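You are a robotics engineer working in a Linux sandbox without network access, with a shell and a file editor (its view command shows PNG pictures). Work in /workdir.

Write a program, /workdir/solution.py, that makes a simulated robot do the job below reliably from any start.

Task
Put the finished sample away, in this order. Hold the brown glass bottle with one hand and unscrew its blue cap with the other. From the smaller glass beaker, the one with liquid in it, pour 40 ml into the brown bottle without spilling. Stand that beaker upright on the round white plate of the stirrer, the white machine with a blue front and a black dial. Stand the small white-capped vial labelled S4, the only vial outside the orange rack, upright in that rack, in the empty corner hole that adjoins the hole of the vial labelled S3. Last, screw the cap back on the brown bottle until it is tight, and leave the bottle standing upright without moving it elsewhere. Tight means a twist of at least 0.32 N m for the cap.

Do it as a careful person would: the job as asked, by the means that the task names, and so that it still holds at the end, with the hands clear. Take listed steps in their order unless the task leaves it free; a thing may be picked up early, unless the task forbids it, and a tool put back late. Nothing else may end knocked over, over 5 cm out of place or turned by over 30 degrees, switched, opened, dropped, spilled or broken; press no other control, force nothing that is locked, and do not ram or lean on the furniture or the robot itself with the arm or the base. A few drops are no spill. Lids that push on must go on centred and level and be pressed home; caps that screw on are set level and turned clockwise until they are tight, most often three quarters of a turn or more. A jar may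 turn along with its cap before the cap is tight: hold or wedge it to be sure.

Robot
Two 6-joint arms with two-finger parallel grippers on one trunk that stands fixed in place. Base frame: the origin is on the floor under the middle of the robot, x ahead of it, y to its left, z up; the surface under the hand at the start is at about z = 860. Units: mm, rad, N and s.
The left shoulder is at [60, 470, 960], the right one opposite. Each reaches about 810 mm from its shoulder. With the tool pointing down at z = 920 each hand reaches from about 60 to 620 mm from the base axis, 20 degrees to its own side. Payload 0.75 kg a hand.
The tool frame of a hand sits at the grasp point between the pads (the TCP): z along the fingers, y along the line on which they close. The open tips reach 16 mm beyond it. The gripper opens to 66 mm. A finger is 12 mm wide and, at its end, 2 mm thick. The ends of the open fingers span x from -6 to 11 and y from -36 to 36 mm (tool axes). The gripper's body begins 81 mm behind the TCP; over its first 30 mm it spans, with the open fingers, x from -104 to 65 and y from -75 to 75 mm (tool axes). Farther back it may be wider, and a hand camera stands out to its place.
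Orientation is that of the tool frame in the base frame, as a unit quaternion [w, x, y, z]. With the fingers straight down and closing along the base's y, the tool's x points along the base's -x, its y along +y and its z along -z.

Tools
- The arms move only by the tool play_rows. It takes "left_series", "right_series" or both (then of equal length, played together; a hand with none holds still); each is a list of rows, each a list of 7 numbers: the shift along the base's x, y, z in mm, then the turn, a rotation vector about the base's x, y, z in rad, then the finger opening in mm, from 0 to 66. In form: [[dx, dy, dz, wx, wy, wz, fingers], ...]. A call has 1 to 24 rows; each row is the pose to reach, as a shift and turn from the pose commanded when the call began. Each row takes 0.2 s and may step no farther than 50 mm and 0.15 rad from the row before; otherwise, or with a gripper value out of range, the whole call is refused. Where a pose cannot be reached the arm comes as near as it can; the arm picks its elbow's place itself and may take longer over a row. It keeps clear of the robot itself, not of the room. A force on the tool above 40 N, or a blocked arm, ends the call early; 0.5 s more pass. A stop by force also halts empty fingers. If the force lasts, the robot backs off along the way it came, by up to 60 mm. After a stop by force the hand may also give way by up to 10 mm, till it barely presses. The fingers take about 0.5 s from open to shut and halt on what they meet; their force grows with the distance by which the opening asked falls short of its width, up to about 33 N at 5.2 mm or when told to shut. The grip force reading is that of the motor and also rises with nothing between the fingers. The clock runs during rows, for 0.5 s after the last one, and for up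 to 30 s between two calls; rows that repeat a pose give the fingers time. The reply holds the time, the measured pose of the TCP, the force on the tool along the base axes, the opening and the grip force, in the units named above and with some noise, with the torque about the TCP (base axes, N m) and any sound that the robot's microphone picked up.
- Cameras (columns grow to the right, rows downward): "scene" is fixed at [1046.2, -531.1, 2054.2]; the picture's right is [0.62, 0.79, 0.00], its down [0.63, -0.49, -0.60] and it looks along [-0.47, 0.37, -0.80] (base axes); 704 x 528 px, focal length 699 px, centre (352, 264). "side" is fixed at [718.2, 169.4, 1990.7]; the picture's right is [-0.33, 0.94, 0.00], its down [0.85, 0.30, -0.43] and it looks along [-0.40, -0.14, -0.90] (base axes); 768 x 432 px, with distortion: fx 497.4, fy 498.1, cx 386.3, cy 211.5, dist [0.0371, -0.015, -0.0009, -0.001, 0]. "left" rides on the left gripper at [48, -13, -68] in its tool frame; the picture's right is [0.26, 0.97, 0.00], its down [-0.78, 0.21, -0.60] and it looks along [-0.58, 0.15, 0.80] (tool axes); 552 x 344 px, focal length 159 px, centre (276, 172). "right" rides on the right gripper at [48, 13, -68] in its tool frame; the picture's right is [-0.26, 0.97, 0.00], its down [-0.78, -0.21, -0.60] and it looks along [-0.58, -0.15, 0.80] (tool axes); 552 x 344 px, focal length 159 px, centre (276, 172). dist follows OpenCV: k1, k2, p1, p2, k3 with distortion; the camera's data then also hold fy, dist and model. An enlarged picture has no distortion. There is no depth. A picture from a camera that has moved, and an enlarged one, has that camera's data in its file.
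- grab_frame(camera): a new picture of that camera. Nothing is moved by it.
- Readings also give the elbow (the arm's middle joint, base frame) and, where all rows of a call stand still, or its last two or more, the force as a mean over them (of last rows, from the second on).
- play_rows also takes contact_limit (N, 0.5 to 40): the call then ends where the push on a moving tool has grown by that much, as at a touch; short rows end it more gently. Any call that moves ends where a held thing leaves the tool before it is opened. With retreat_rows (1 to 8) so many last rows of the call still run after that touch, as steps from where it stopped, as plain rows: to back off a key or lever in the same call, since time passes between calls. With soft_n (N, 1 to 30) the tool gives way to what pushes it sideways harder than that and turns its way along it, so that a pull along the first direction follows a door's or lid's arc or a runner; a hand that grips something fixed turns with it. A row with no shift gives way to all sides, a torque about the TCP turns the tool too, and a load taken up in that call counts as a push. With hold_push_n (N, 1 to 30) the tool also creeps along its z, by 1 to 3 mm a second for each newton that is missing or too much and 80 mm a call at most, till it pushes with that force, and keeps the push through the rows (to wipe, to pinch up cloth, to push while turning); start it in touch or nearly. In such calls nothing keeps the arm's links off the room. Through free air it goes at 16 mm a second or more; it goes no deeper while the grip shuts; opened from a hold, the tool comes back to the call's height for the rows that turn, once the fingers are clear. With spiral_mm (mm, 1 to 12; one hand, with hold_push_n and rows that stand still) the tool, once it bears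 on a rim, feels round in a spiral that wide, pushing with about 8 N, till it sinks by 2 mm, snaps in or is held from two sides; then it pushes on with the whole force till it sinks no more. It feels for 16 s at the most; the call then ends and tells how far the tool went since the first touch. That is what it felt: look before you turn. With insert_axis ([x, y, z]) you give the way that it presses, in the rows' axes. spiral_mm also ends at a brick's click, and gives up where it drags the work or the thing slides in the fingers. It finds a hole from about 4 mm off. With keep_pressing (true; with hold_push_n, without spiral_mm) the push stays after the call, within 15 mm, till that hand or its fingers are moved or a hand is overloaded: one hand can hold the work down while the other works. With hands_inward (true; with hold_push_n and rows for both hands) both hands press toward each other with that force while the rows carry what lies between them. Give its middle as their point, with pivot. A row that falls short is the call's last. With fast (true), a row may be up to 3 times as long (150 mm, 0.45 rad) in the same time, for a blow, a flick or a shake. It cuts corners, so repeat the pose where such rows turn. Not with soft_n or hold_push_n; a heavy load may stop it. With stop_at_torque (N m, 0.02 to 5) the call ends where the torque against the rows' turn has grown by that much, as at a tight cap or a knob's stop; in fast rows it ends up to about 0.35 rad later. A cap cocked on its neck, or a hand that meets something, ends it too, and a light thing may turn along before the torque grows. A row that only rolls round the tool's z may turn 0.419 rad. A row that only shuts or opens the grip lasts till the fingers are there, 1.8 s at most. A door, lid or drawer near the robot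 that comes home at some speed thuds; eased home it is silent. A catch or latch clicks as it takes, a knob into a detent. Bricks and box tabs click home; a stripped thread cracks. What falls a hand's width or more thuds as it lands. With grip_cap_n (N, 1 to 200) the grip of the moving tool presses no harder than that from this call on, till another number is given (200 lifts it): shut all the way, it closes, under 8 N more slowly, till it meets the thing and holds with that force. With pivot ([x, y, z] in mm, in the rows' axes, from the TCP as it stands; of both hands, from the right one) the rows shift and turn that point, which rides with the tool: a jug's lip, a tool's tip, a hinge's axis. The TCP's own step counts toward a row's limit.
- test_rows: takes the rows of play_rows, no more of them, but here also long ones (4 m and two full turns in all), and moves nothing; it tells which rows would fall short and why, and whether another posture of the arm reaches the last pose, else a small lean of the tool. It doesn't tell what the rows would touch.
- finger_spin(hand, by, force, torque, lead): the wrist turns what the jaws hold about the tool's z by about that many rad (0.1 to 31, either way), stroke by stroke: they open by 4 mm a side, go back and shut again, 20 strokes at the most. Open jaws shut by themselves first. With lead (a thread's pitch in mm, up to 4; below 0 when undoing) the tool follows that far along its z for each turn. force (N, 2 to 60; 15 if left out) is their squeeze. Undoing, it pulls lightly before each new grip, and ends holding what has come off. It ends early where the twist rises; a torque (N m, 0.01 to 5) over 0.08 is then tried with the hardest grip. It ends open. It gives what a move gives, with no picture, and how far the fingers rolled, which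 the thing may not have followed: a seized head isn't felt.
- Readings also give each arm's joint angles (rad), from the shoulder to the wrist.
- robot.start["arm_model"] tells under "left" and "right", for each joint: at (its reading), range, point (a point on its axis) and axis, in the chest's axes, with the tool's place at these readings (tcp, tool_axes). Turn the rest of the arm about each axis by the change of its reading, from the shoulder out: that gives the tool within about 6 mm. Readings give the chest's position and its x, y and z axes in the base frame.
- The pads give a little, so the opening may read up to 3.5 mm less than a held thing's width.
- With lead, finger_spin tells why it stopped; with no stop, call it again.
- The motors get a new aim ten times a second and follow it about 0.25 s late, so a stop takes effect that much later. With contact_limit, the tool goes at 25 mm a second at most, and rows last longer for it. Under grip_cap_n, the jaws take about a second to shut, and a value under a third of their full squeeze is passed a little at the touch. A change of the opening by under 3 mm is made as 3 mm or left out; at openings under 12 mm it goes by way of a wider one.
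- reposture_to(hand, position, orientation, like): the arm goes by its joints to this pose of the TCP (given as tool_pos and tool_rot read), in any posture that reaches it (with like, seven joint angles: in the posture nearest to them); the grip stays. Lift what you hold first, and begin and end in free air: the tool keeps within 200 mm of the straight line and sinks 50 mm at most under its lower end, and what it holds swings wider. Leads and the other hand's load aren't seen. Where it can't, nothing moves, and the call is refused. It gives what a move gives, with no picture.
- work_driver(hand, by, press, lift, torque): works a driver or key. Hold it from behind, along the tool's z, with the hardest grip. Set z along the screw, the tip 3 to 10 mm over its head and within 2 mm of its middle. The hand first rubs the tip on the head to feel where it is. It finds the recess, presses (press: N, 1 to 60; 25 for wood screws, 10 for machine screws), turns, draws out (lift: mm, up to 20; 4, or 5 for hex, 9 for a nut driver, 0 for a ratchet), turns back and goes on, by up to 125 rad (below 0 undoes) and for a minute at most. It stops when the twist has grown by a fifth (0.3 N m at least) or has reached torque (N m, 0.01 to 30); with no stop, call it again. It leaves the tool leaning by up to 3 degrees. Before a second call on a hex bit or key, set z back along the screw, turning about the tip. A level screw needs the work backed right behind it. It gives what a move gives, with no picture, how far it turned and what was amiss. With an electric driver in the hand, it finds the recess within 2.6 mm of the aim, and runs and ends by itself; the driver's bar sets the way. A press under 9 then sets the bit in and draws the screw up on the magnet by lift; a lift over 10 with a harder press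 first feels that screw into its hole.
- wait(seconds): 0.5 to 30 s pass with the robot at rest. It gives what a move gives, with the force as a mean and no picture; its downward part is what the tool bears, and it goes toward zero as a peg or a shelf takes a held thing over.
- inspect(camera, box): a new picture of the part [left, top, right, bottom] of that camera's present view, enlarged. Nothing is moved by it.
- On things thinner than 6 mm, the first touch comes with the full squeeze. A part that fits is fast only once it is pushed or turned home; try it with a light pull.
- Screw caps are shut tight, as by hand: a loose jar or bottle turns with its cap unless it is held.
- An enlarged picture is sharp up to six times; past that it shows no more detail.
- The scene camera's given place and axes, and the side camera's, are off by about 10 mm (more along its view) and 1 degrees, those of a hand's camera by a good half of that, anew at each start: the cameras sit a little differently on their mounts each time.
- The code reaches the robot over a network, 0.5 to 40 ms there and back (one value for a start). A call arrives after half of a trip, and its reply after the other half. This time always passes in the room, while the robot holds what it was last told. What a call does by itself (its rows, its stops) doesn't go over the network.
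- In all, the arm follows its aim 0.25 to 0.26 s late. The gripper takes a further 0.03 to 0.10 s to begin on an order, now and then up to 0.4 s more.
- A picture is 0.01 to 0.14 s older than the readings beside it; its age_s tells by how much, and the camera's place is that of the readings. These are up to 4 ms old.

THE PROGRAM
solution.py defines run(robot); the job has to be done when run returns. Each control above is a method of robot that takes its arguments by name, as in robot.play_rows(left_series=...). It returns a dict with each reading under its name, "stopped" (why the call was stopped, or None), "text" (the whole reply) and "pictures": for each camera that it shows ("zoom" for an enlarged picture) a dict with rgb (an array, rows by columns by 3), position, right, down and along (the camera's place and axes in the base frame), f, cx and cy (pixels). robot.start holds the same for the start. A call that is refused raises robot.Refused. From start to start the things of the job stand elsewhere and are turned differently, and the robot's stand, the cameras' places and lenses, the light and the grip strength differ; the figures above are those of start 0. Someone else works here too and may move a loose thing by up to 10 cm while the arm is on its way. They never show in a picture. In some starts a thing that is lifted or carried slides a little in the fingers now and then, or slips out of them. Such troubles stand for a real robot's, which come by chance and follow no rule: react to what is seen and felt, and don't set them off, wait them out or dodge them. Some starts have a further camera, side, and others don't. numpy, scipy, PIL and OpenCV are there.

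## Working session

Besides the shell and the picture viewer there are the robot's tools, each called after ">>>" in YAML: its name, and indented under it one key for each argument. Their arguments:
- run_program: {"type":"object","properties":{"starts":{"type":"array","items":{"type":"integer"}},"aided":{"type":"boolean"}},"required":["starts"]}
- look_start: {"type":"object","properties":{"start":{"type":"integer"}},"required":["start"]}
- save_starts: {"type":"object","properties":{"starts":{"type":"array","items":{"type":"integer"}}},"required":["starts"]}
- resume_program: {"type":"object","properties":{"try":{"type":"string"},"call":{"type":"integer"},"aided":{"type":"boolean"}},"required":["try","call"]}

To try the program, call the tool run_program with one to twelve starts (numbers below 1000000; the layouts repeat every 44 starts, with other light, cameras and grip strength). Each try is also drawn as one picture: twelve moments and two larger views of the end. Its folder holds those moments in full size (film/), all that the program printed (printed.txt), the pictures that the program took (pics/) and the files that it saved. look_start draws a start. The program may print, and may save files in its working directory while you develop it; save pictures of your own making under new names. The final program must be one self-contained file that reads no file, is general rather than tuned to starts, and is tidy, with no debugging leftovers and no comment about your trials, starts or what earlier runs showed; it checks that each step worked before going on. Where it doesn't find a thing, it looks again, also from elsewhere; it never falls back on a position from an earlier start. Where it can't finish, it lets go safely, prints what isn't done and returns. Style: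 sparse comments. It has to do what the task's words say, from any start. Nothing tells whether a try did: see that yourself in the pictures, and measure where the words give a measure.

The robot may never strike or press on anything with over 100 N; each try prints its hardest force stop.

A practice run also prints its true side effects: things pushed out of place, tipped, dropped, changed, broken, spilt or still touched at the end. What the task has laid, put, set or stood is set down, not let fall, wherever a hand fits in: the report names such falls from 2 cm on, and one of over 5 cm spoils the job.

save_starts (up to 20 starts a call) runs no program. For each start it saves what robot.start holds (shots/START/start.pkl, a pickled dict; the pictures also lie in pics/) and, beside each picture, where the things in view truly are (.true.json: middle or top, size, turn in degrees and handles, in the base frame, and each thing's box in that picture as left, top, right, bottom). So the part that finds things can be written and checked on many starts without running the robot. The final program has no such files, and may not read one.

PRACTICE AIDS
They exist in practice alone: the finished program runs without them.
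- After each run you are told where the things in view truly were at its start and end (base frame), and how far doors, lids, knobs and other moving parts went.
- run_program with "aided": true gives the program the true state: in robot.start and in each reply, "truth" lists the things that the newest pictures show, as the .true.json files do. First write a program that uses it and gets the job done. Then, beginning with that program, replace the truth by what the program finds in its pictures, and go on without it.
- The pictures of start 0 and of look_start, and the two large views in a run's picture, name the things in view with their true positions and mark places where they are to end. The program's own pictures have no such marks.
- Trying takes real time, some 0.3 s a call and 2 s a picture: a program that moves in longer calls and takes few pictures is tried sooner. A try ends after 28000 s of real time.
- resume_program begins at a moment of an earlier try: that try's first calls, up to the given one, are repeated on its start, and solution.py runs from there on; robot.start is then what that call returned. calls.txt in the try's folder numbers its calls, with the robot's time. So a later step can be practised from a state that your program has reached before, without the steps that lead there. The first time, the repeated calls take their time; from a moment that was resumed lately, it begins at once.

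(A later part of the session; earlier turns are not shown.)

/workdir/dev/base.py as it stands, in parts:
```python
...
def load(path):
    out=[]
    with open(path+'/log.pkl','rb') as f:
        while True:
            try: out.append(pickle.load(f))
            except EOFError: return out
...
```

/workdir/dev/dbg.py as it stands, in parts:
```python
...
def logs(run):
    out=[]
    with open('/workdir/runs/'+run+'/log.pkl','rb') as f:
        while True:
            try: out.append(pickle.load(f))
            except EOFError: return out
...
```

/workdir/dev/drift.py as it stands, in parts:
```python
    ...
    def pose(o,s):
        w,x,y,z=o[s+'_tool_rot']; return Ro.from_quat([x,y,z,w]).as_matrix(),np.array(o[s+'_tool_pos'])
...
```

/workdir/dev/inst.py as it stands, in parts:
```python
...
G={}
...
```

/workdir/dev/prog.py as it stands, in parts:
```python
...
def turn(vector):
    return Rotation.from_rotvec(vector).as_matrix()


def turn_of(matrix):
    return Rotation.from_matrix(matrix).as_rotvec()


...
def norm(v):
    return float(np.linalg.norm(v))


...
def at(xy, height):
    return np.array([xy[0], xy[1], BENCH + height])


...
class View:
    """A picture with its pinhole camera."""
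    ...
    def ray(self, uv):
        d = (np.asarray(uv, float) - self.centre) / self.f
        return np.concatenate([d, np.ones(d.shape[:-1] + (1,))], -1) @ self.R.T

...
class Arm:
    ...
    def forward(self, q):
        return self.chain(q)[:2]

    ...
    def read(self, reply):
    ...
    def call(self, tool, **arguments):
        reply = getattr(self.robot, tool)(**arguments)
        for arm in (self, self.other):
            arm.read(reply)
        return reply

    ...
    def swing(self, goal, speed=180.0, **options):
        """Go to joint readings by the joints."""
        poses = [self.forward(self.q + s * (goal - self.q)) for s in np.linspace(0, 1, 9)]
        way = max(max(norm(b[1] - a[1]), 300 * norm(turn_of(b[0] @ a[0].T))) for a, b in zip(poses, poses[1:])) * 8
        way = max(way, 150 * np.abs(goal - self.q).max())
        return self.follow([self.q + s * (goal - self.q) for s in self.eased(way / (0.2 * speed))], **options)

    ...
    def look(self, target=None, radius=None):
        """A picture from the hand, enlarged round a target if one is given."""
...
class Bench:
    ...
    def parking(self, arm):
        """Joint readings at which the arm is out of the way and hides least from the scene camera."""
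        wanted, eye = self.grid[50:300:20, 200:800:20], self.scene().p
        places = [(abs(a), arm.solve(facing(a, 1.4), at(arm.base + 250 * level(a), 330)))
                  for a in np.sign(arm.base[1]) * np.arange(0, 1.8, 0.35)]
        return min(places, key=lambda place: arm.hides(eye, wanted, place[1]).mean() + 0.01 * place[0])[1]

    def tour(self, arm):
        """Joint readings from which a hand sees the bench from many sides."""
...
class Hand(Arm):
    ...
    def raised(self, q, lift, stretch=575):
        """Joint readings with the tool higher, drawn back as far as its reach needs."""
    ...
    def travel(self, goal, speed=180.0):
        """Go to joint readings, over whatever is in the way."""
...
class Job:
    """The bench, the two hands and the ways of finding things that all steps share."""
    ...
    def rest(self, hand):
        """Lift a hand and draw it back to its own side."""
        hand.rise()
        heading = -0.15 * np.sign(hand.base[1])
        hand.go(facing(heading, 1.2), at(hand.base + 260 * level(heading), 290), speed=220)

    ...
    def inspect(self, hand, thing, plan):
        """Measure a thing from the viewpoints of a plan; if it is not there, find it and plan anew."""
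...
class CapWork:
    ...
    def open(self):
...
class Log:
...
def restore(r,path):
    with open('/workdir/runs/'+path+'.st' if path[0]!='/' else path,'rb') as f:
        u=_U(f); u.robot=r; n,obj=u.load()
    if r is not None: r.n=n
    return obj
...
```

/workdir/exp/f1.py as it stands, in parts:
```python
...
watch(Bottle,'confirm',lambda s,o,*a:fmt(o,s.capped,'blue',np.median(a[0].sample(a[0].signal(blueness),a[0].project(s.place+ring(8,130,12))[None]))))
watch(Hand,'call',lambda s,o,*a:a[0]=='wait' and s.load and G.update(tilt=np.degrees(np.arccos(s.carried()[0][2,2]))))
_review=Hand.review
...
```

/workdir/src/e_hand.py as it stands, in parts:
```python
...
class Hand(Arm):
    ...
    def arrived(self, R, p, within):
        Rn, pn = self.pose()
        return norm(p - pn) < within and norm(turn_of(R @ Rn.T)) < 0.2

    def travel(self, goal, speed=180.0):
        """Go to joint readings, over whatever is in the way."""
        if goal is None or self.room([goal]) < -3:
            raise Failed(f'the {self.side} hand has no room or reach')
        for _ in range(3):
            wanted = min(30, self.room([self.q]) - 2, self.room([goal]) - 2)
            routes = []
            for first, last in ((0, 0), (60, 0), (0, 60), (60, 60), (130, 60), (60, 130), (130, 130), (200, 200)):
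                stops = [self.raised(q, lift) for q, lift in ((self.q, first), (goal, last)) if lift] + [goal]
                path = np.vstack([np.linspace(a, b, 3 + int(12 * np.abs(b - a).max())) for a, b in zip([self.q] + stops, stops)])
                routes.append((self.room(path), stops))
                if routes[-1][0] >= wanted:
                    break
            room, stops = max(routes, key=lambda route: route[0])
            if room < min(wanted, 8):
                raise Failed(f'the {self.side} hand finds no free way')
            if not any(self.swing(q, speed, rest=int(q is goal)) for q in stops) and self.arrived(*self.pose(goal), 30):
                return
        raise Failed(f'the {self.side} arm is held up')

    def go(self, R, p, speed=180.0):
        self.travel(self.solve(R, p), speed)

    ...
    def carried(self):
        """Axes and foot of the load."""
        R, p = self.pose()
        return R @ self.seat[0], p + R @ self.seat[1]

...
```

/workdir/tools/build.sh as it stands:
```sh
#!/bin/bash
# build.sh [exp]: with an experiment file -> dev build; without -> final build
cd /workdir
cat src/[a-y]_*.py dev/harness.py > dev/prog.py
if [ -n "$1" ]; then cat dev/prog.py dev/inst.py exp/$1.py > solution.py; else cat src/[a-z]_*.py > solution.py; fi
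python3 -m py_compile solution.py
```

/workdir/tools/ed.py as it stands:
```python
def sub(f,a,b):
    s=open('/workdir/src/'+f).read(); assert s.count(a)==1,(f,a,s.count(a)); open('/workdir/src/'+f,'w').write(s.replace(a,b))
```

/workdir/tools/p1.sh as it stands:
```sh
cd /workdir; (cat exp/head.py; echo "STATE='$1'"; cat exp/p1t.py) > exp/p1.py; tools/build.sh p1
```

View /workdir/v/a.png

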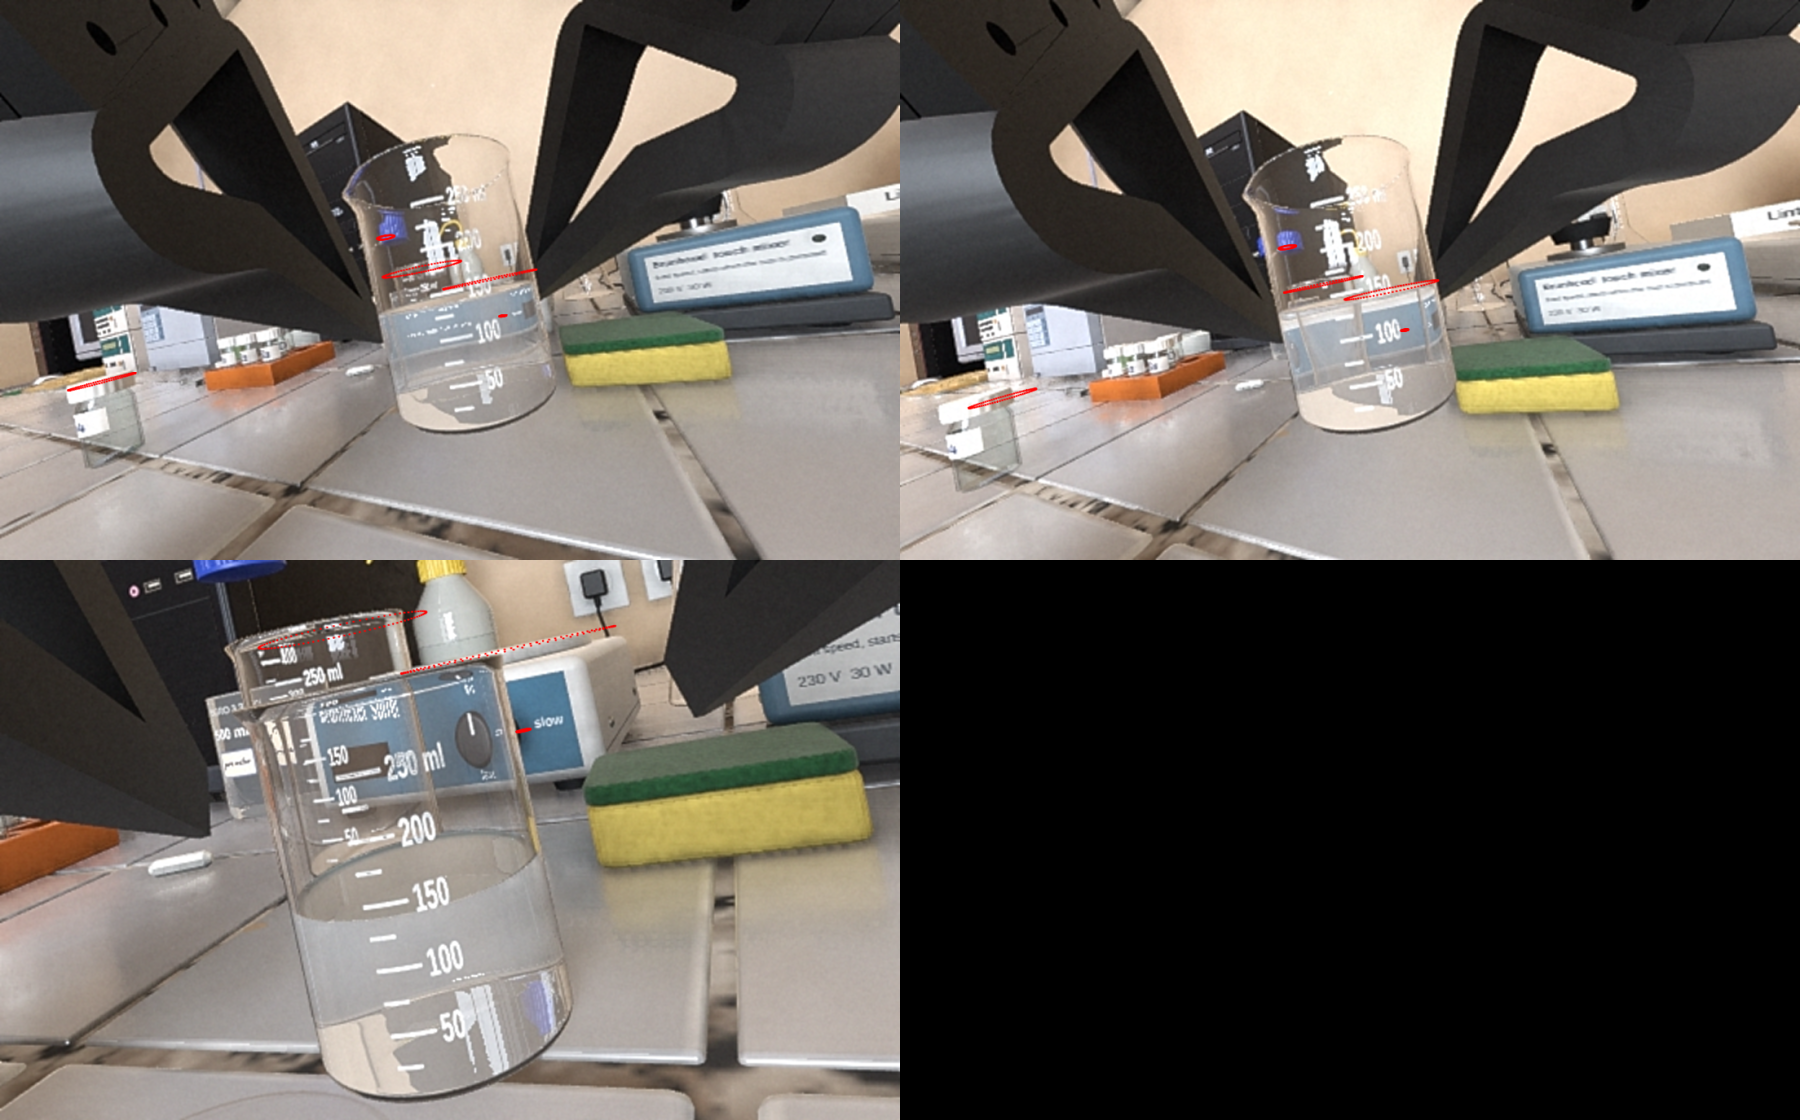

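```bash
cd /workdir/dev; cat > reg3.py <<'E'
from dbg import *
np.set_printoptions(precision=2,suppress=True,linewidth=200)
run=sys.argv[1]; k,(job,*_)=restore(None,run+'/s2'); arm=job.right
big=[]
for e in logs(run):
    o=e['out']
    if 'right_joint angles' not in o: continue
    arm.read(o); R,p=arm.forward(arm.q); w,x,y,z=o['right_tool_rot']; Rr=Rotation.from_quat([x,y,z,w]).as_matrix()
    d=np.degrees(turn_of(Rr@R.T)); q=np.array(o['right_joint angles'])[[0,1,3,4,5,6]]
    if norm(d)>0.5 or e['n'] in (135,136,143,157): print(e['n'],d,p-o['right_tool_pos'],q,arm.q-q)
print(np.degrees(arm.error[:6]))
E
python3 reg3.py 045_start10 | head -30; python3 - <<'E'
import pickle
f=open('/workdir/runs/045_start10/log.pkl','rb')
while True:
    e=pickle.load(f)
    if e['n'] in (135,136,157): print(e['n'],[[round(v,2) for v in r] for r in e['kw']['right_series']],e['out']['text'][:300])
    if e['n']>157: break
E
```

```text
135 [ 0.1  -0.03 -0.03] [ 0.02 -0.07 -0.08] [ 0.57 -0.44  2.52  0.02  0.05  0.02] [ 0.  0. -0.  0. -0.  0.]
136 [ 0.02 -0.05 -0.03] [ 0.03 -0.08  0.11] [ 0.57 -0.26  2.63 -0.03 -0.23  0.08] [ 0. -0.  0. -0.  0.  0.]
143 [ 0.04 -0.03 -0.02] [ 0.02 -0.01 -0.09] [ 0.61 -0.08  2.43  0.15 -0.21 -0.08] [ 0.  0. -0. -0. -0.  0.]
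157 [ 0.05  0.04 -0.12] [-0.1  -0.13  0.1 ] [ 0.6  -0.11  2.42  0.13 -0.18 -0.08] [ 0. -0. -0. -0.  0.  0.]
[-0.21 -0.22  0.08  0.75  2.77 -3.43]
135 [[-0.23, -0.05, 1.32, 0.02, -0.03, 0.0, 66.0], [-1.34, -0.51, 4.48, 0.05, -0.07, 0.0, 66.0], [-3.23, -1.39, 8.75, 0.08, -0.13, 0.0, 66.0], [-5.67, -2.65, 13.34, 0.12, -0.19, 0.01, 66.0], [-8.68, -4.31, 18.21, 0.16, -0.24, 0.01, 66.0], [-11.64, -6.02, 22.45, 0.19, -0.29, 0.01, 66.0], [-13.62, -7.18, 25.06, 0.21, -0.32, 0.01, 66.0], [-14.31, -7.59, 25.94, 0.21, -0.33, 0.01, 66.0]] t: 281.7
left_tool_pos: [319.9, 431.9, 1159.2]
left_tool_rot: [0.205, 0.059, 0.977, -0.025]
left_ft_force: [3.3, -1.2, -0.1]
left_ft_torque: [0.01, -0.08, 0.04]
left_grip_width: 65.7
left_gripper_force: 0.0
left_joint angles: [0.131, -0.538, 0.0, 1.791, 0.021, 1.475, 0.01]
left_elbow: [-41.9, 483.1,
136 [[1.79, 1.29, -18.74, -0.02, 0.03, -0.0, 66.0], [2.42, 2.14, -32.26, -0.02, 0.03, -0.0, 66.0], [2.03, 2.71, -48.83, -0.01, 0.03, -0.0, 66.0], [0.74, 2.79, -62.29, -0.01, 0.04, -0.0, 66.0], [-0.44, 2.68, -70.19, -0.01, 0.04, 0.0, 66.0], [-0.9, 2.61, -72.79, -0.01, 0.04, 0.0, 66.0], [-0.9, 2.61, -72.79, -0.01, 0.04, 0.0, 66.0]] t: 283.7
left_tool_pos: [320.0, 431.9, 1159.7]
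left_tool_rot: [0.206, 0.059, 0.976, -0.025]
left_ft_force: [3.9, -2.1, -0.7]
left_ft_torque: [0.07, -0.08, 0.04]
left_grip_width: 65.7
left_gripper_force: 0.1
left_joint angles: [0.131, -0.539, 0.0, 1.791, 0.021, 1.475, 0.01]
left_elbow: [-41.9, 483.1,
157 [[1.32, 2.74, -19.51, -0.01, 0.03, 0.01, 0.0], [1.36, 4.69, -32.82, -0.01, 0.03, 0.01, 0.0], [2.03, 4.54, -49.08, -0.01, 0.02, 0.01, 0.0], [2.99, 2.15, -62.5, -0.01, 0.02, 0.0, 0.0], [3.67, -0.3, -70.54, -0.02, 0.02, -0.01, 0.0], [3.91, -1.29, -73.22, -0.02, 0.01, -0.01, 0.0], [3.91, -1.29, -73.22, -0.02, 0.01, -0.01, 0.0]] t: 313.8
left_tool_pos: [323.6, 429.6, 1149.4]
left_tool_rot: [0.19, 0.06, 0.98, -0.022]
left_ft_force: [-0.4, 1.5, 1.9]
left_ft_torque: [0.0, 0.23, -0.05]
left_grip_width: 65.7
left_gripper_force: 0.0
left_joint angles: [0.143, -0.517, 0.0, 1.801, 0.012, 1.471, 0.019]
left_elbow: [-35.0, 484.2, 125
```

```bash
cd /workdir; cat > exp/w1.py <<'E'
def run(robot):
    r=G['r']=Log(robot)
    k0,(job,caps,P,racking)=restore(r,'045_start10/s2'); hand=job.right
    for h in job.hands: h.read(robot.start); h.aim=h.q
    q0=hand.q.copy(); sift=cv2.SIFT_create(); ref=[]
    def shot(name):
        v=hand.look(at((560,-170),40),130); k,d=sift.detectAndCompute(cv2.cvtColor(v.rgb,cv2.COLOR_RGB2GRAY),None)
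        uv=np.array([x.pt for x in k])+.5; ray=v.ray(uv); ray/=np.linalg.norm(ray,axis=1,keepdims=True)
        if not ref: ref.extend([v.p+ray*330,d])
        m=[a for a,b in cv2.BFMatcher().knnMatch(d,ref[1],k=2) if a.distance<.6*b.distance]
        a=ray[[x.queryIdx for x in m]]; b=ref[0][[x.trainIdx for x in m]]-v.p; b/=np.linalg.norm(b,axis=1,keepdims=True)
        print(name,len(m),'yaw %.2f pitch %.2f'%(np.degrees(np.median(np.arctan2(a[:,1],a[:,0])-np.arctan2(b[:,1],b[:,0]))),np.degrees(np.median(a[:,2]-b[:,2]))),np.round(hand.q,3).tolist())
    shot('first'); hand.call('wait',seconds=2); shot('waited')
    for j,d in ((0,.04),(0,-.04),(3,.4),(3,-.4),(4,-.15),(4,.15),(1,-.06),(0,.04)):
        q=q0.copy(); q[j]+=d; hand.swing(q,60,rest=1); shot(' out %d %+.2f'%(j,d)); hand.swing(q0,60,rest=1); shot('back')
E
tools/build.sh w1
```

```text
(no output)
```

>>> resume_program:
  try: "045_start10"
  call: 136

```text
start 10: the program ran to its end; ended at 324 s after 35 calls; force stops 0; side effects: none; picture: runs/046_start10/film.png
truly, at the start (base frame, mm): lab bottle middle [316.0, -110.0, 928.0], turned 26.0 degrees; small beaker middle [415.0, -247.0, 896.0], turned -63.0 degrees; stirrer plate top [700.0, -170.0, 930.0], turned -90.0 degrees; sample vial middle [400.0, 50.0, 888.0], turned -90.0 degrees; vial rack back third hole top [583.0, 84.0, 864.0], turned -87.0 degrees; cap middle [316.0, -110.0, 989.0], turned 26.0 degrees; fluorescence detector zero key middle [601.0, 590.0, 992.0], slid to -0.0 (shut 0.0, open 1.0); fluorescence detector ex key middle [600.0, 610.0, 999.0], slid to -0.0 (shut 0.0, open 1.0); fluorescence detector read key middle [601.0, 590.0, 961.0], slid to -0.0 (shut 0.0, open 1.0); fluorescence detector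 digit two key middle [599.0, 644.0, 999.0], slid to -0.0 (shut 0.0, open 1.0); fluorescence detector ok key middle [600.0, 618.0, 953.0], slid to -0.0 (shut 0.0, open 1.0); medium beaker middle [535.0, -160.0, 907.0], turned -70.0 degrees; vial cap middle [400.0, 50.0, 914.0], turned -90.0 degrees; cell lid middle [694.0, 461.0, 1059.0], turned to -0.0 degrees (shut 0.0, open 120.0); glass syringe middle [537.0, 324.0, 865.0], turned 86.0 degrees; sponge middle [525.0, -300.0, 873.0]
truly, at the end (base frame, mm): lab bottle middle [303.0, -159.0, 928.0], turned 27.0 degrees; small beaker middle [415.0, -247.0, 896.0], turned -63.0 degrees; stirrer plate top [700.0, -170.0, 930.0], turned -90.0 degrees; sample vial middle [400.0, 50.0, 888.0], turned -90.0 degrees; vial rack back third hole top [583.0, 84.0, 864.0], turned -87.0 degrees; cap middle [329.0, -431.0, 873.0], turned 7.0 degrees; sponge middle [525.0, -300.0, 873.0]; medium beaker middle [535.0, -160.0, 907.0], turned -70.0 degrees; stirrer dial middle [586.0, -209.0, 894.0], turned to 0.0 degrees (shut 0.0, open 180.0); measuring cylinder middle [540.0, -490.0, 985.0], turned -90.0 degrees; mixer cup middle [630.0, -380.0, 951.0], slid to -0.0 (shut 0.0, open 4.0); vortex mixer middle [630.0, -380.0, 899.0], turned -95.0 degrees; stir bar middle [538.0, -61.0, 864.0], turned -70.0 degrees; vial cap middle [400.0, 50.0, 914.0], turned -90.0 degrees; magnetic stirrer middle [690.0, -170.0, 895.0], turned -88.0 degrees; weighing dish middle [538.0, -585.0, 871.0], turned -90.0 degrees
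truly, parts that move: fluorescence detector zero key slides from 0 (shut) to 1 (open) mm: -0 at the start, -0 to -0 on the way, -0 at the end; fluorescence detector ex key slides from 0 (shut) to 1 (open) mm: -0 at the start, -0 to -0 on the way, -0 at the end; fluorescence detector read key slides from 0 (shut) to 1 (open) mm: -0 at the start, -0 to -0 on the way, -0 at the end; fluorescence detector digit two key slides from 0 (shut) to 1 (open) mm: -0 at the start, -0 to -0 on the way, -0 at the end; fluorescence detector ok key slides from 0 (shut) to 1 (open) mm: -0 at the start, -0 to -0 on the way, -0 at the end; cell lid turns from 0 (shut) to 120 (open) degrees: -0 at the start, -0 to -0 on the way, -0 at the end; stirrer dial turns from 0 (shut) to 180 (open) degrees: 0 at the start, 0 to 0 on the way, 0 at the end; mixer cup slides from 0 (shut) to 4 (open) mm: -0 at the start, -0 to -0 on the way, -0 at the end
first 746 yaw 0.00 pitch 0.00 [0.575, -0.261, 2.633, -0.03, -0.229, 0.084]
waited 164 yaw -2.09 pitch 0.09 [0.575, -0.26, 2.634, -0.038, -0.229, 0.091]
 out 0 +0.04 104 yaw -1.55 pitch 0.15 [0.613, -0.259, 2.634, -0.028, -0.241, 0.086]
back 194 yaw -2.20 pitch 0.11 [0.571, -0.261, 2.635, -0.059, -0.232, 0.106]
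 out 0 -0.04 114 yaw -1.91 pitch 0.11 [0.534, -0.261, 2.635, -0.009, -0.225, 0.066]
back 193 yaw -2.18 pitch 0.07 [0.576, -0.26, 2.633, -0.009, -0.234, 0.066]
 out 3 +0.40 60 yaw -2.62 pitch 0.41 [0.566, -0.261, 2.633, 0.323, -0.225, 0.127]
back 146 yaw -2.17 pitch 0.12 [0.582, -0.261, 2.631, -0.01, -0.232, 0.063]
 out 3 -0.40 48 yaw -1.57 pitch 0.37 [0.586, -0.262, 2.635, -0.328, -0.22, -0.009]
back 216 yaw -2.16 pitch 0.01 [0.565, -0.259, 2.635, -0.11, -0.237, 0.161]
 out 4 -0.15 57 yaw -2.22 pitch 0.50 [0.571, -0.26, 2.635, -0.047, -0.375, 0.098]
back 216 yaw -2.17 pitch 0.16 [0.579, -0.26, 2.635, 0.007, -0.243, 0.052]
 out 4 +0.15 85 yaw -1.93 pitch -0.32 [0.57, -0.262, 2.629, -0.091, -0.066, 0.143]
back 134 yaw -1.99 pitch 0.07 [0.583, -0.259, 2.636, 0.009, -0.22, 0.049]
 out 1 -0.06 83 yaw -1.99 pitch 0.60 [0.571, -0.309, 2.634, -0.066, -0.239, 0.115]
back 162 yaw -2.10 pitch 0.08 [0.574, -0.253, 2.634, -0.024, -0.234, 0.075]
 out 0 +0.04 102 yaw -1.62 pitch 0.25 [0.613, -0.263, 2.63, -0.019, -0.225, 0.079]
back 223 yaw -2.15 pitch 0.15 [0.566, -0.263, 2.635, -0.084, -0.23, 0.127]
```

```bash
cd /workdir; python3 - <<'E'
s=open('exp/w1.py').read()
a=s.index("    shot('first')")
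s=s[:a]+'''    def burst(n):
        vs=[]
        for k in range(n):
            o=r.inspect(camera='right',box=[176,110,376,234]); z=o['pictures']['zoom']; vs.append((z.get('age_s'),View(z))); time.sleep(0.05)
        k1,d1=sift.detectAndCompute(cv2.cvtColor(vs[-1][1].rgb,cv2.COLOR_RGB2GRAY),None); out=[]
        for age,v in vs:
            k,d=sift.detectAndCompute(cv2.cvtColor(v.rgb,cv2.COLOR_RGB2GRAY),None)
            m=[a for a,b in cv2.BFMatcher().knnMatch(d,d1,k=2) if a.distance<.6*b.distance]
            sh=np.median([np.subtract(k[x.queryIdx].pt,k1[x.trainIdx].pt) for x in m],0)/v.f
            out.append('%.2f:(%.1f %.1f|%.1f)'%(age,*np.degrees(sh),np.degrees(norm(turn_of(v.R@vs[-1][1].R.T)))))
        print(*out)
    burst(10)
    for name,q in (('up',hand.raised(q0,70)),('down',q0),('waist',q0+[.4,-.2,-.5,0,1.2,0]),('back',q0+[0,-.2,-.5,0,1.2,0])):
        hand.swing(q,180,rest=1); print(name,np.round(hand.q,2).tolist()); burst(8)
'''
open('exp/w1.py','w').write(s)
E
tools/build.sh w1
```

```text
(no output)
```

>>> resume_program:
  try: "045_start10"
  call: 136

```text
start 10: the program ran to its end; ended at 298 s after 46 calls; force stops 0; side effects: none; picture: runs/047_start10/film.png
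truly, at the start (base frame, mm): lab bottle middle [316.0, -110.0, 928.0], turned 26.0 degrees; small beaker middle [415.0, -247.0, 896.0], turned -63.0 degrees; stirrer plate top [700.0, -170.0, 930.0], turned -90.0 degrees; sample vial middle [400.0, 50.0, 888.0], turned -90.0 degrees; vial rack back third hole top [583.0, 84.0, 864.0], turned -87.0 degrees; cap middle [316.0, -110.0, 989.0], turned 26.0 degrees; fluorescence detector zero key middle [601.0, 590.0, 992.0], slid to -0.0 (shut 0.0, open 1.0); fluorescence detector ex key middle [600.0, 610.0, 999.0], slid to -0.0 (shut 0.0, open 1.0); fluorescence detector read key middle [601.0, 590.0, 961.0], slid to -0.0 (shut 0.0, open 1.0); fluorescence detector digit two key middle [599.0, 644.0, 999.0], slid to -0.0 (shut 0.0, open 1.0); fluorescence detector ok key middle [600.0, 618.0, 953.0], slid to -0.0 (shut 0.0, open 1.0); medium beaker middle [535.0, -160.0, 907.0], turned -70.0 degrees; vial cap middle [400.0, 50.0, 914.0], turned -90.0 degrees; cell lid middle [694.0, 461.0, 1059.0], turned to -0.0 degrees (shut 0.0, open 120.0); glass syringe middle [537.0, 324.0, 865.0], turned 86.0 degrees; sponge middle [525.0, -300.0, 873.0]
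truly, at the end (base frame, mm): lab bottle middle [303.0, -159.0, 928.0], turned 27.0 degrees; small beaker middle [415.0, -247.0, 896.0], turned -63.0 degrees; stirrer plate top [700.0, -170.0, 930.0], turned -90.0 degrees; sample vial middle [400.0, 50.0, 888.0], turned -90.0 degrees; vial rack back third hole top [583.0, 84.0, 864.0], turned -87.0 degrees; cap middle [329.0, -431.0, 873.0], turned 7.0 degrees; sponge middle [525.0, -300.0, 873.0]; measuring cylinder middle [540.0, -490.0, 985.0], turned -90.0 degrees; medium beaker middle [535.0, -160.0, 907.0], turned -70.0 degrees; stirrer dial middle [586.0, -209.0, 894.0], turned to 0.0 degrees (shut 0.0, open 180.0); mixer cup middle [630.0, -380.0, 951.0], slid to -0.0 (shut 0.0, open 4.0); vortex mixer middle [630.0, -380.0, 899.0], turned -95.0 degrees; fluorescence detector zero key middle [601.0, 590.0, 992.0], slid to -0.0 (shut 0.0, open 1.0); stir bar middle [538.0, -61.0, 864.0], turned -70.0 degrees; glass syringe middle [537.0, 324.0, 865.0], turned 86.0 degrees; cell lid middle [694.0, 461.0, 1059.0], turned to -0.0 degrees (shut 0.0, open 120.0)
truly, parts that move: fluorescence detector zero key slides from 0 (shut) to 1 (open) mm: -0 at the start, -0 to -0 on the way, -0 at the end; fluorescence detector ex key slides from 0 (shut) to 1 (open) mm: -0 at the start, -0 to -0 on the way, -0 at the end; fluorescence detector read key slides from 0 (shut) to 1 (open) mm: -0 at the start, -0 to -0 on the way, -0 at the end; fluorescence detector digit two key slides from 0 (shut) to 1 (open) mm: -0 at the start, -0 to -0 on the way, -0 at the end; fluorescence detector ok key slides from 0 (shut) to 1 (open) mm: -0 at the start, -0 to -0 on the way, -0 at the end; cell lid turns from 0 (shut) to 120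 (open) degrees: -0 at the start, -0 to -0 on the way, -0 at the end; stirrer dial turns from 0 (shut) to 180 (open) degrees: 0 at the start, 0 to 0 on the way, 0 at the end; mixer cup slides from 0 (shut) to 4 (open) mm: -0 at the start, -0 to -0 on the way, -0 at the end
0.02:(1.0 -0.3|0.0) 0.05:(0.9 -0.3|0.0) 0.04:(0.8 -0.3|0.0) 0.03:(0.6 -0.2|0.0) 0.02:(0.5 -0.2|0.0) 0.04:(0.5 -0.2|0.0) 0.03:(0.3 -0.1|0.0) 0.02:(0.2 -0.1|0.0) 0.04:(0.1 -0.0|0.0) 0.03:(0.0 0.0|0.0)
up [0.58, -0.46, 2.51, -0.02, 0.09, 0.07]
0.03:(0.6 -0.1|0.0) 0.02:(0.5 -0.1|0.0) 0.04:(0.5 -0.1|0.0) 0.03:(0.3 -0.0|0.0) 0.04:(0.3 -0.0|0.0) 0.03:(0.2 -0.0|0.0) 0.02:(0.1 -0.0|0.0) 0.05:(0.0 0.0|0.0)
down [0.58, -0.25, 2.63, 0.0, -0.23, 0.06]
0.05:(0.8 -0.3|0.0) 0.04:(0.6 -0.2|0.0) 0.03:(0.5 -0.2|0.0) 0.02:(0.4 -0.1|0.0) 0.04:(0.3 -0.1|0.0) 0.03:(0.2 -0.1|0.0) 0.02:(0.1 -0.0|0.0) 0.04:(0.0 0.0|0.0)
waist [0.97, -0.46, 2.14, -0.02, 0.97, 0.07]
0.04:(0.1 0.1|0.1) 0.03:(0.0 0.1|0.0) 0.05:(0.0 0.0|0.0) 0.04:(0.0 0.0|0.0) 0.03:(0.0 0.0|0.0) 0.02:(0.0 0.0|0.0) 0.04:(-0.0 0.0|0.0) 0.03:(0.0 0.0|0.0)
back [0.57, -0.47, 2.13, -0.03, 0.97, 0.09]
0.02:(0.0 0.1|0.0) 0.05:(0.0 0.1|0.0) 0.04:(0.0 0.0|0.0) 0.03:(0.0 0.0|0.0) 0.02:(0.0 0.0|0.0) 0.04:(-0.0 0.0|0.0) 0.03:(0.0 0.0|0.0) 0.02:(0.0 0.0|0.0)
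```

```bash
cd /workdir; cat > exp/w2.py <<'E'
def run(robot):
    r=G['r']=Log(robot); job=Job(r); sift=cv2.SIFT_create()
    for hand in job.hands: hand.travel(job.bench.parking(hand), speed=220)
    def rays(v):
        k,d=sift.detectAndCompute(cv2.cvtColor(v.rgb,cv2.COLOR_RGB2GRAY),None); a=v.ray(np.array([x.pt for x in k])+.5); return a/np.linalg.norm(a,axis=1,keepdims=True),d
    def diff(u,v):
        (a,d),(b,e)=rays(u),rays(v); m=[x for x,y in cv2.BFMatcher().knnMatch(d,e,k=2) if x.distance<.6*y.distance]
        a=a[[x.queryIdx for x in m]]; b=b[[x.trainIdx for x in m]]; ok=a[:,2]<-.2; a,b=a[ok],b[ok]
        x=least_squares(lambda w:(a@turn(w).T-b).ravel()*300,np.zeros(3),loss='cauchy',x_scale=.01).x
        return '%.2f'%np.degrees(norm(x))
    for hand in (job.right,job.left):
        for q in job.bench.tour(hand):
            hand.travel(q,speed=220); a=hand.look(); hand.call('wait',seconds=1); b=hand.look(); hand.call('wait',seconds=3); c=hand.look()
            print(hand.side[0],np.round(hand.q[3:],2).tolist(),diff(a,c),diff(b,c))
        job.rest(hand)
E
tools/build.sh w2
```

```text
(no output)
```

>>> resume_program:
  try: "045_start10"
  call: 0

```text
refused: call: 1 to 523 in that try
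```

>>> resume_program:
  try: "045_start10"
  call: 1

```text
start 10: the program crashed; ended at 2 s after 0 calls; force stops 0; side effects: none; picture: runs/048_start10/film.png
truly, at the start (base frame, mm): lab bottle middle [316.0, -110.0, 928.0], turned 26.0 degrees; small beaker middle [415.0, -247.0, 896.0], turned -63.0 degrees; stirrer plate top [700.0, -170.0, 930.0], turned -90.0 degrees; sample vial middle [400.0, 50.0, 888.0], turned -90.0 degrees; vial rack back third hole top [583.0, 84.0, 864.0], turned -87.0 degrees; cap middle [316.0, -110.0, 989.0], turned 26.0 degrees; fluorescence detector zero key middle [601.0, 590.0, 992.0], slid to -0.0 (shut 0.0, open 1.0); fluorescence detector ex key middle [600.0, 610.0, 999.0], slid to -0.0 (shut 0.0, open 1.0); fluorescence detector read key middle [601.0, 590.0, 961.0], slid to -0.0 (shut 0.0, open 1.0); fluorescence detector digit two key middle [599.0, 644.0, 999.0], slid to -0.0 (shut 0.0, open 1.0); fluorescence detector ok key middle [600.0, 618.0, 953.0], slid to -0.0 (shut 0.0, open 1.0); medium beaker middle [535.0, -160.0, 907.0], turned -70.0 degrees; vial cap middle [400.0, 50.0, 914.0], turned -90.0 degrees; cell lid middle [694.0, 461.0, 1059.0], turned to -0.0 degrees (shut 0.0, open 120.0); glass syringe middle [537.0, 324.0, 865.0], turned 86.0 degrees; sponge middle [525.0, -300.0, 873.0]
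truly, at the end (base frame, mm): lab bottle middle [316.0, -110.0, 928.0], turned 26.0 degrees; small beaker middle [415.0, -247.0, 896.0], turned -63.0 degrees; stirrer plate top [700.0, -170.0, 930.0], turned -90.0 degrees; sample vial middle [400.0, 50.0, 888.0], turned -90.0 degrees; vial rack back third hole top [583.0, 84.0, 864.0], turned -87.0 degrees; cap middle [316.0, -110.0, 989.0], turned 26.0 degrees; fluorescence detector zero key middle [601.0, 590.0, 992.0], slid to -0.0 (shut 0.0, open 1.0); fluorescence detector ex key middle [600.0, 610.0, 999.0], slid to -0.0 (shut 0.0, open 1.0); fluorescence detector digit two key middle [599.0, 644.0, 999.0], slid to -0.0 (shut 0.0, open 1.0); fluorescence detector read key middle [601.0, 590.0, 961.0], slid to -0.0 (shut 0.0, open 1.0); medium beaker middle [535.0, -160.0, 907.0], turned -70.0 degrees; fluorescence detector ok key middle [600.0, 618.0, 953.0], slid to -0.0 (shut 0.0, open 1.0); vial cap middle [400.0, 50.0, 914.0], turned -90.0 degrees; cell lid middle [694.0, 461.0, 1059.0], turned to -0.0 degrees (shut 0.0, open 120.0); sponge middle [525.0, -300.0, 873.0]; stirrer dial middle [586.0, -209.0, 894.0], turned to 0.0 degrees (shut 0.0, open 180.0)
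truly, parts that move: fluorescence detector zero key slides from 0 (shut) to 1 (open) mm: -0 at the start, -0 to -0 on the way, -0 at the end; fluorescence detector ex key slides from 0 (shut) to 1 (open) mm: -0 at the start, -0 to -0 on the way, -0 at the end; fluorescence detector read key slides from 0 (shut) to 1 (open) mm: -0 at the start, -0 to -0 on the way, -0 at the end; fluorescence detector digit two key slides from 0 (shut) to 1 (open) mm: -0 at the start, -0 to -0 on the way, -0 at the end; fluorescence detector ok key slides from 0 (shut) to 1 (open) mm: -0 at the start, -0 to -0 on the way, -0 at the end; cell lid turns from 0 (shut) to 120 (open) degrees: -0 at the start, -0 to -0 on the way, -0 at the end; stirrer dial turns from 0 (shut) to 180 (open) degrees: 0 at the start, 0 to 0 on the way, 0 at the end
Traceback (most recent call last):
  File "solution.py", line 2086, in run
    r=G['r']=Log(robot); job=Job(r); sift=cv2.SIFT_create()
                             ~~~^^^
  File "solution.py", line 1279, in __init__
    self.left, self.right = self.hands = Hand(robot, 'left', self.things), Hand(robot, 'right', self.things)
                                         ~~~~^^^^^^^^^^^^^^^^^^^^^^^^^^^^
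  File "solution.py", line 1072, in __init__
    super().__init__(robot, side)
    ~~~~~~~~~~~~~~~~^^^^^^^^^^^^^
  File "solution.py", line 146, in __init__
    camera = View(start['pictures'][side])
                  ~~~~~~~~~~~~~~~~~^^^^^^
KeyError: 'left'
```

```bash
cd /workdir; sed -i "s/job=Job(r); sift/job=restore(r,'045_start10\/s1')[1][0]; [(h.read(robot.start),setattr(h,'aim',h.q)) for h in job.hands]; sift/" exp/w2.py; tools/build.sh w2
```

```text
(no output)
```

>>> resume_program:
  try: "045_start10"
  call: 1

```text
start 10: the program ran to its end; ended at 211 s after 136 calls; force stops 0; side effects: none; picture: runs/049_start10/film.png
truly, at the start (base frame, mm): lab bottle middle [316.0, -110.0, 928.0], turned 26.0 degrees; small beaker middle [415.0, -247.0, 896.0], turned -63.0 degrees; stirrer plate top [700.0, -170.0, 930.0], turned -90.0 degrees; sample vial middle [400.0, 50.0, 888.0], turned -90.0 degrees; vial rack back third hole top [583.0, 84.0, 864.0], turned -87.0 degrees; cap middle [316.0, -110.0, 989.0], turned 26.0 degrees; fluorescence detector zero key middle [601.0, 590.0, 992.0], slid to -0.0 (shut 0.0, open 1.0); fluorescence detector ex key middle [600.0, 610.0, 999.0], slid to -0.0 (shut 0.0, open 1.0); fluorescence detector read key middle [601.0, 590.0, 961.0], slid to -0.0 (shut 0.0, open 1.0); fluorescence detector digit two key middle [599.0, 644.0, 999.0], slid to -0.0 (shut 0.0, open 1.0); fluorescence detector ok key middle [600.0, 618.0, 953.0], slid to -0.0 (shut 0.0, open 1.0); medium beaker middle [535.0, -160.0, 907.0], turned -70.0 degrees; vial cap middle [400.0, 50.0, 914.0], turned -90.0 degrees; cell lid middle [694.0, 461.0, 1059.0], turned to -0.0 degrees (shut 0.0, open 120.0);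 glass syringe middle [537.0, 324.0, 865.0], turned 86.0 degrees; sponge middle [525.0, -300.0, 873.0]
truly, at the end (base frame, mm): lab bottle middle [316.0, -110.0, 928.0], turned 26.0 degrees; small beaker middle [415.0, -247.0, 896.0], turned -63.0 degrees; stirrer plate top [700.0, -170.0, 930.0], turned -90.0 degrees; sample vial middle [400.0, 50.0, 888.0], turned -90.0 degrees; vial rack back third hole top [583.0, 84.0, 864.0], turned -87.0 degrees; measuring cylinder middle [540.0, -490.0, 985.0], turned -90.0 degrees; fluorescence detector zero key middle [601.0, 590.0, 992.0], slid to -0.0 (shut 0.0, open 1.0); cap middle [316.0, -110.0, 989.0], turned 26.0 degrees; sponge middle [525.0, -300.0, 873.0]; fluorescence detector ex key middle [600.0, 610.0, 999.0], slid to -0.0 (shut 0.0, open 1.0); mixer cup middle [630.0, -380.0, 951.0], slid to -0.0 (shut 0.0, open 4.0); fluorescence detector read key middle [601.0, 590.0, 961.0], slid to -0.0 (shut 0.0, open 1.0); glass syringe middle [537.0, 324.0, 865.0], turned 86.0 degrees; fluorescence detector digit two key middle [599.0, 644.0, 999.0], slid to -0.0 (shut 0.0, open 1.0); weighing dish middle [538.0, -585.0, 871.0], turned -90.0 degrees; jar lid middle [535.0, -670.0, 929.0], turned -100.0 degrees
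truly, parts that move: fluorescence detector zero key slides from 0 (shut) to 1 (open) mm: -0 at the start, -0 to -0 on the way, -0 at the end; fluorescence detector ex key slides from 0 (shut) to 1 (open) mm: -0 at the start, -0 to -0 on the way, -0 at the end; fluorescence detector read key slides from 0 (shut) to 1 (open) mm: -0 at the start, -0 to -0 on the way, -0 at the end; fluorescence detector digit two key slides from 0 (shut) to 1 (open) mm: -0 at the start, -0 to -0 on the way, -0 at the end; fluorescence detector ok key slides from 0 (shut) to 1 (open) mm: -0 at the start, -0 to -0 on the way, -0 at the end; cell lid turns from 0 (shut) to 120 (open) degrees: -0 at the start, -0 to -0 on the way, -0 at the end; stirrer dial turns from 0 (shut) to 180 (open) degrees: 0 at the start, 0 to 0 on the way, 0 at the end; mixer cup slides from 0 (shut) to 4 (open) mm: -0 at the start, -0 to -0 on the way, -0 at the end
r [-0.01, 2.11, 0.06] 0.07 0.04
r [0.0, 1.82, -1.04] 0.16 0.10
r [0.0, 1.74, 1.25] 0.07 0.05
r [-0.02, 0.43, 2.67] 0.14 0.13
r [1.38, -0.49, 0.69] 0.21 0.15
r [-0.02, 1.17, 0.07] 0.19 0.08
r [1.05, 0.42, -3.03] 0.25 0.22
r [-0.2, 0.88, -2.61] 0.02 0.02
r [-0.17, 0.87, -2.6] 0.13 0.10
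r [-0.23, 0.89, -2.19] 0.15 0.12
r [-0.09, 1.13, -2.57] 0.13 0.08
l [-0.01, 2.14, -0.02] 0.22 0.23
l [-0.04, 1.84, 1.09] 0.12 0.05
l [-0.01, 1.78, -1.22] 0.04 0.06
l [-0.06, 0.44, -2.57] 0.12 0.06
l [-1.4, -0.47, -0.66] 0.07 0.03
l [-0.02, 1.17, -0.01] 0.28 0.18
l [2.06, -0.48, -0.05] 0.08 0.04
l [0.18, 0.92, 2.63] 0.09 0.06
l [0.15, 0.88, 2.65] 0.09 0.04
l [0.21, 0.91, 2.22] 0.11 0.13
l [0.05, 1.15, 2.63] 0.13 0.10
```

```bash
cd /workdir; PYTHONPATH=tools python3 - <<'E'
from ed import sub
sub('e_hand.py', """            if not any(self.swing(q, speed, rest=int(q is goal)) for q in stops) and self.arrived(*self.pose(goal), 30):
                return
""", """            if not any(self.swing(q, speed, rest=int(q is goal)) for q in stops) and self.arrived(*self.pose(goal), 30):
                # With the wrist almost straight, the hand creeps on after its readings have come to rest.
                if abs(goal[4]) < 0.35:
                    self.call('wait', seconds=2)
                return
""")
for f in ('exp/f1.py','exp/head.py'):
    s=open(f).read()
    s=s.replace("a[0]=='wait' and s.load and","a[0]=='wait' and s.load and s.carried()[0][2,2]<.7 and")
    s=s.replace("s.carried()[0][2,2]<.7 and G.update(tilt=np.degrees(np.arccos(s.carried()[0][2,2]))))","s.carried()[0][2,2]<.7 and G.update(tilt=np.degrees(np.arccos(s.carried()[0][2,2]))) or None)")
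    open(f,'w').write(s)
E
tools/build.sh f1
```

```text
(no output)
```

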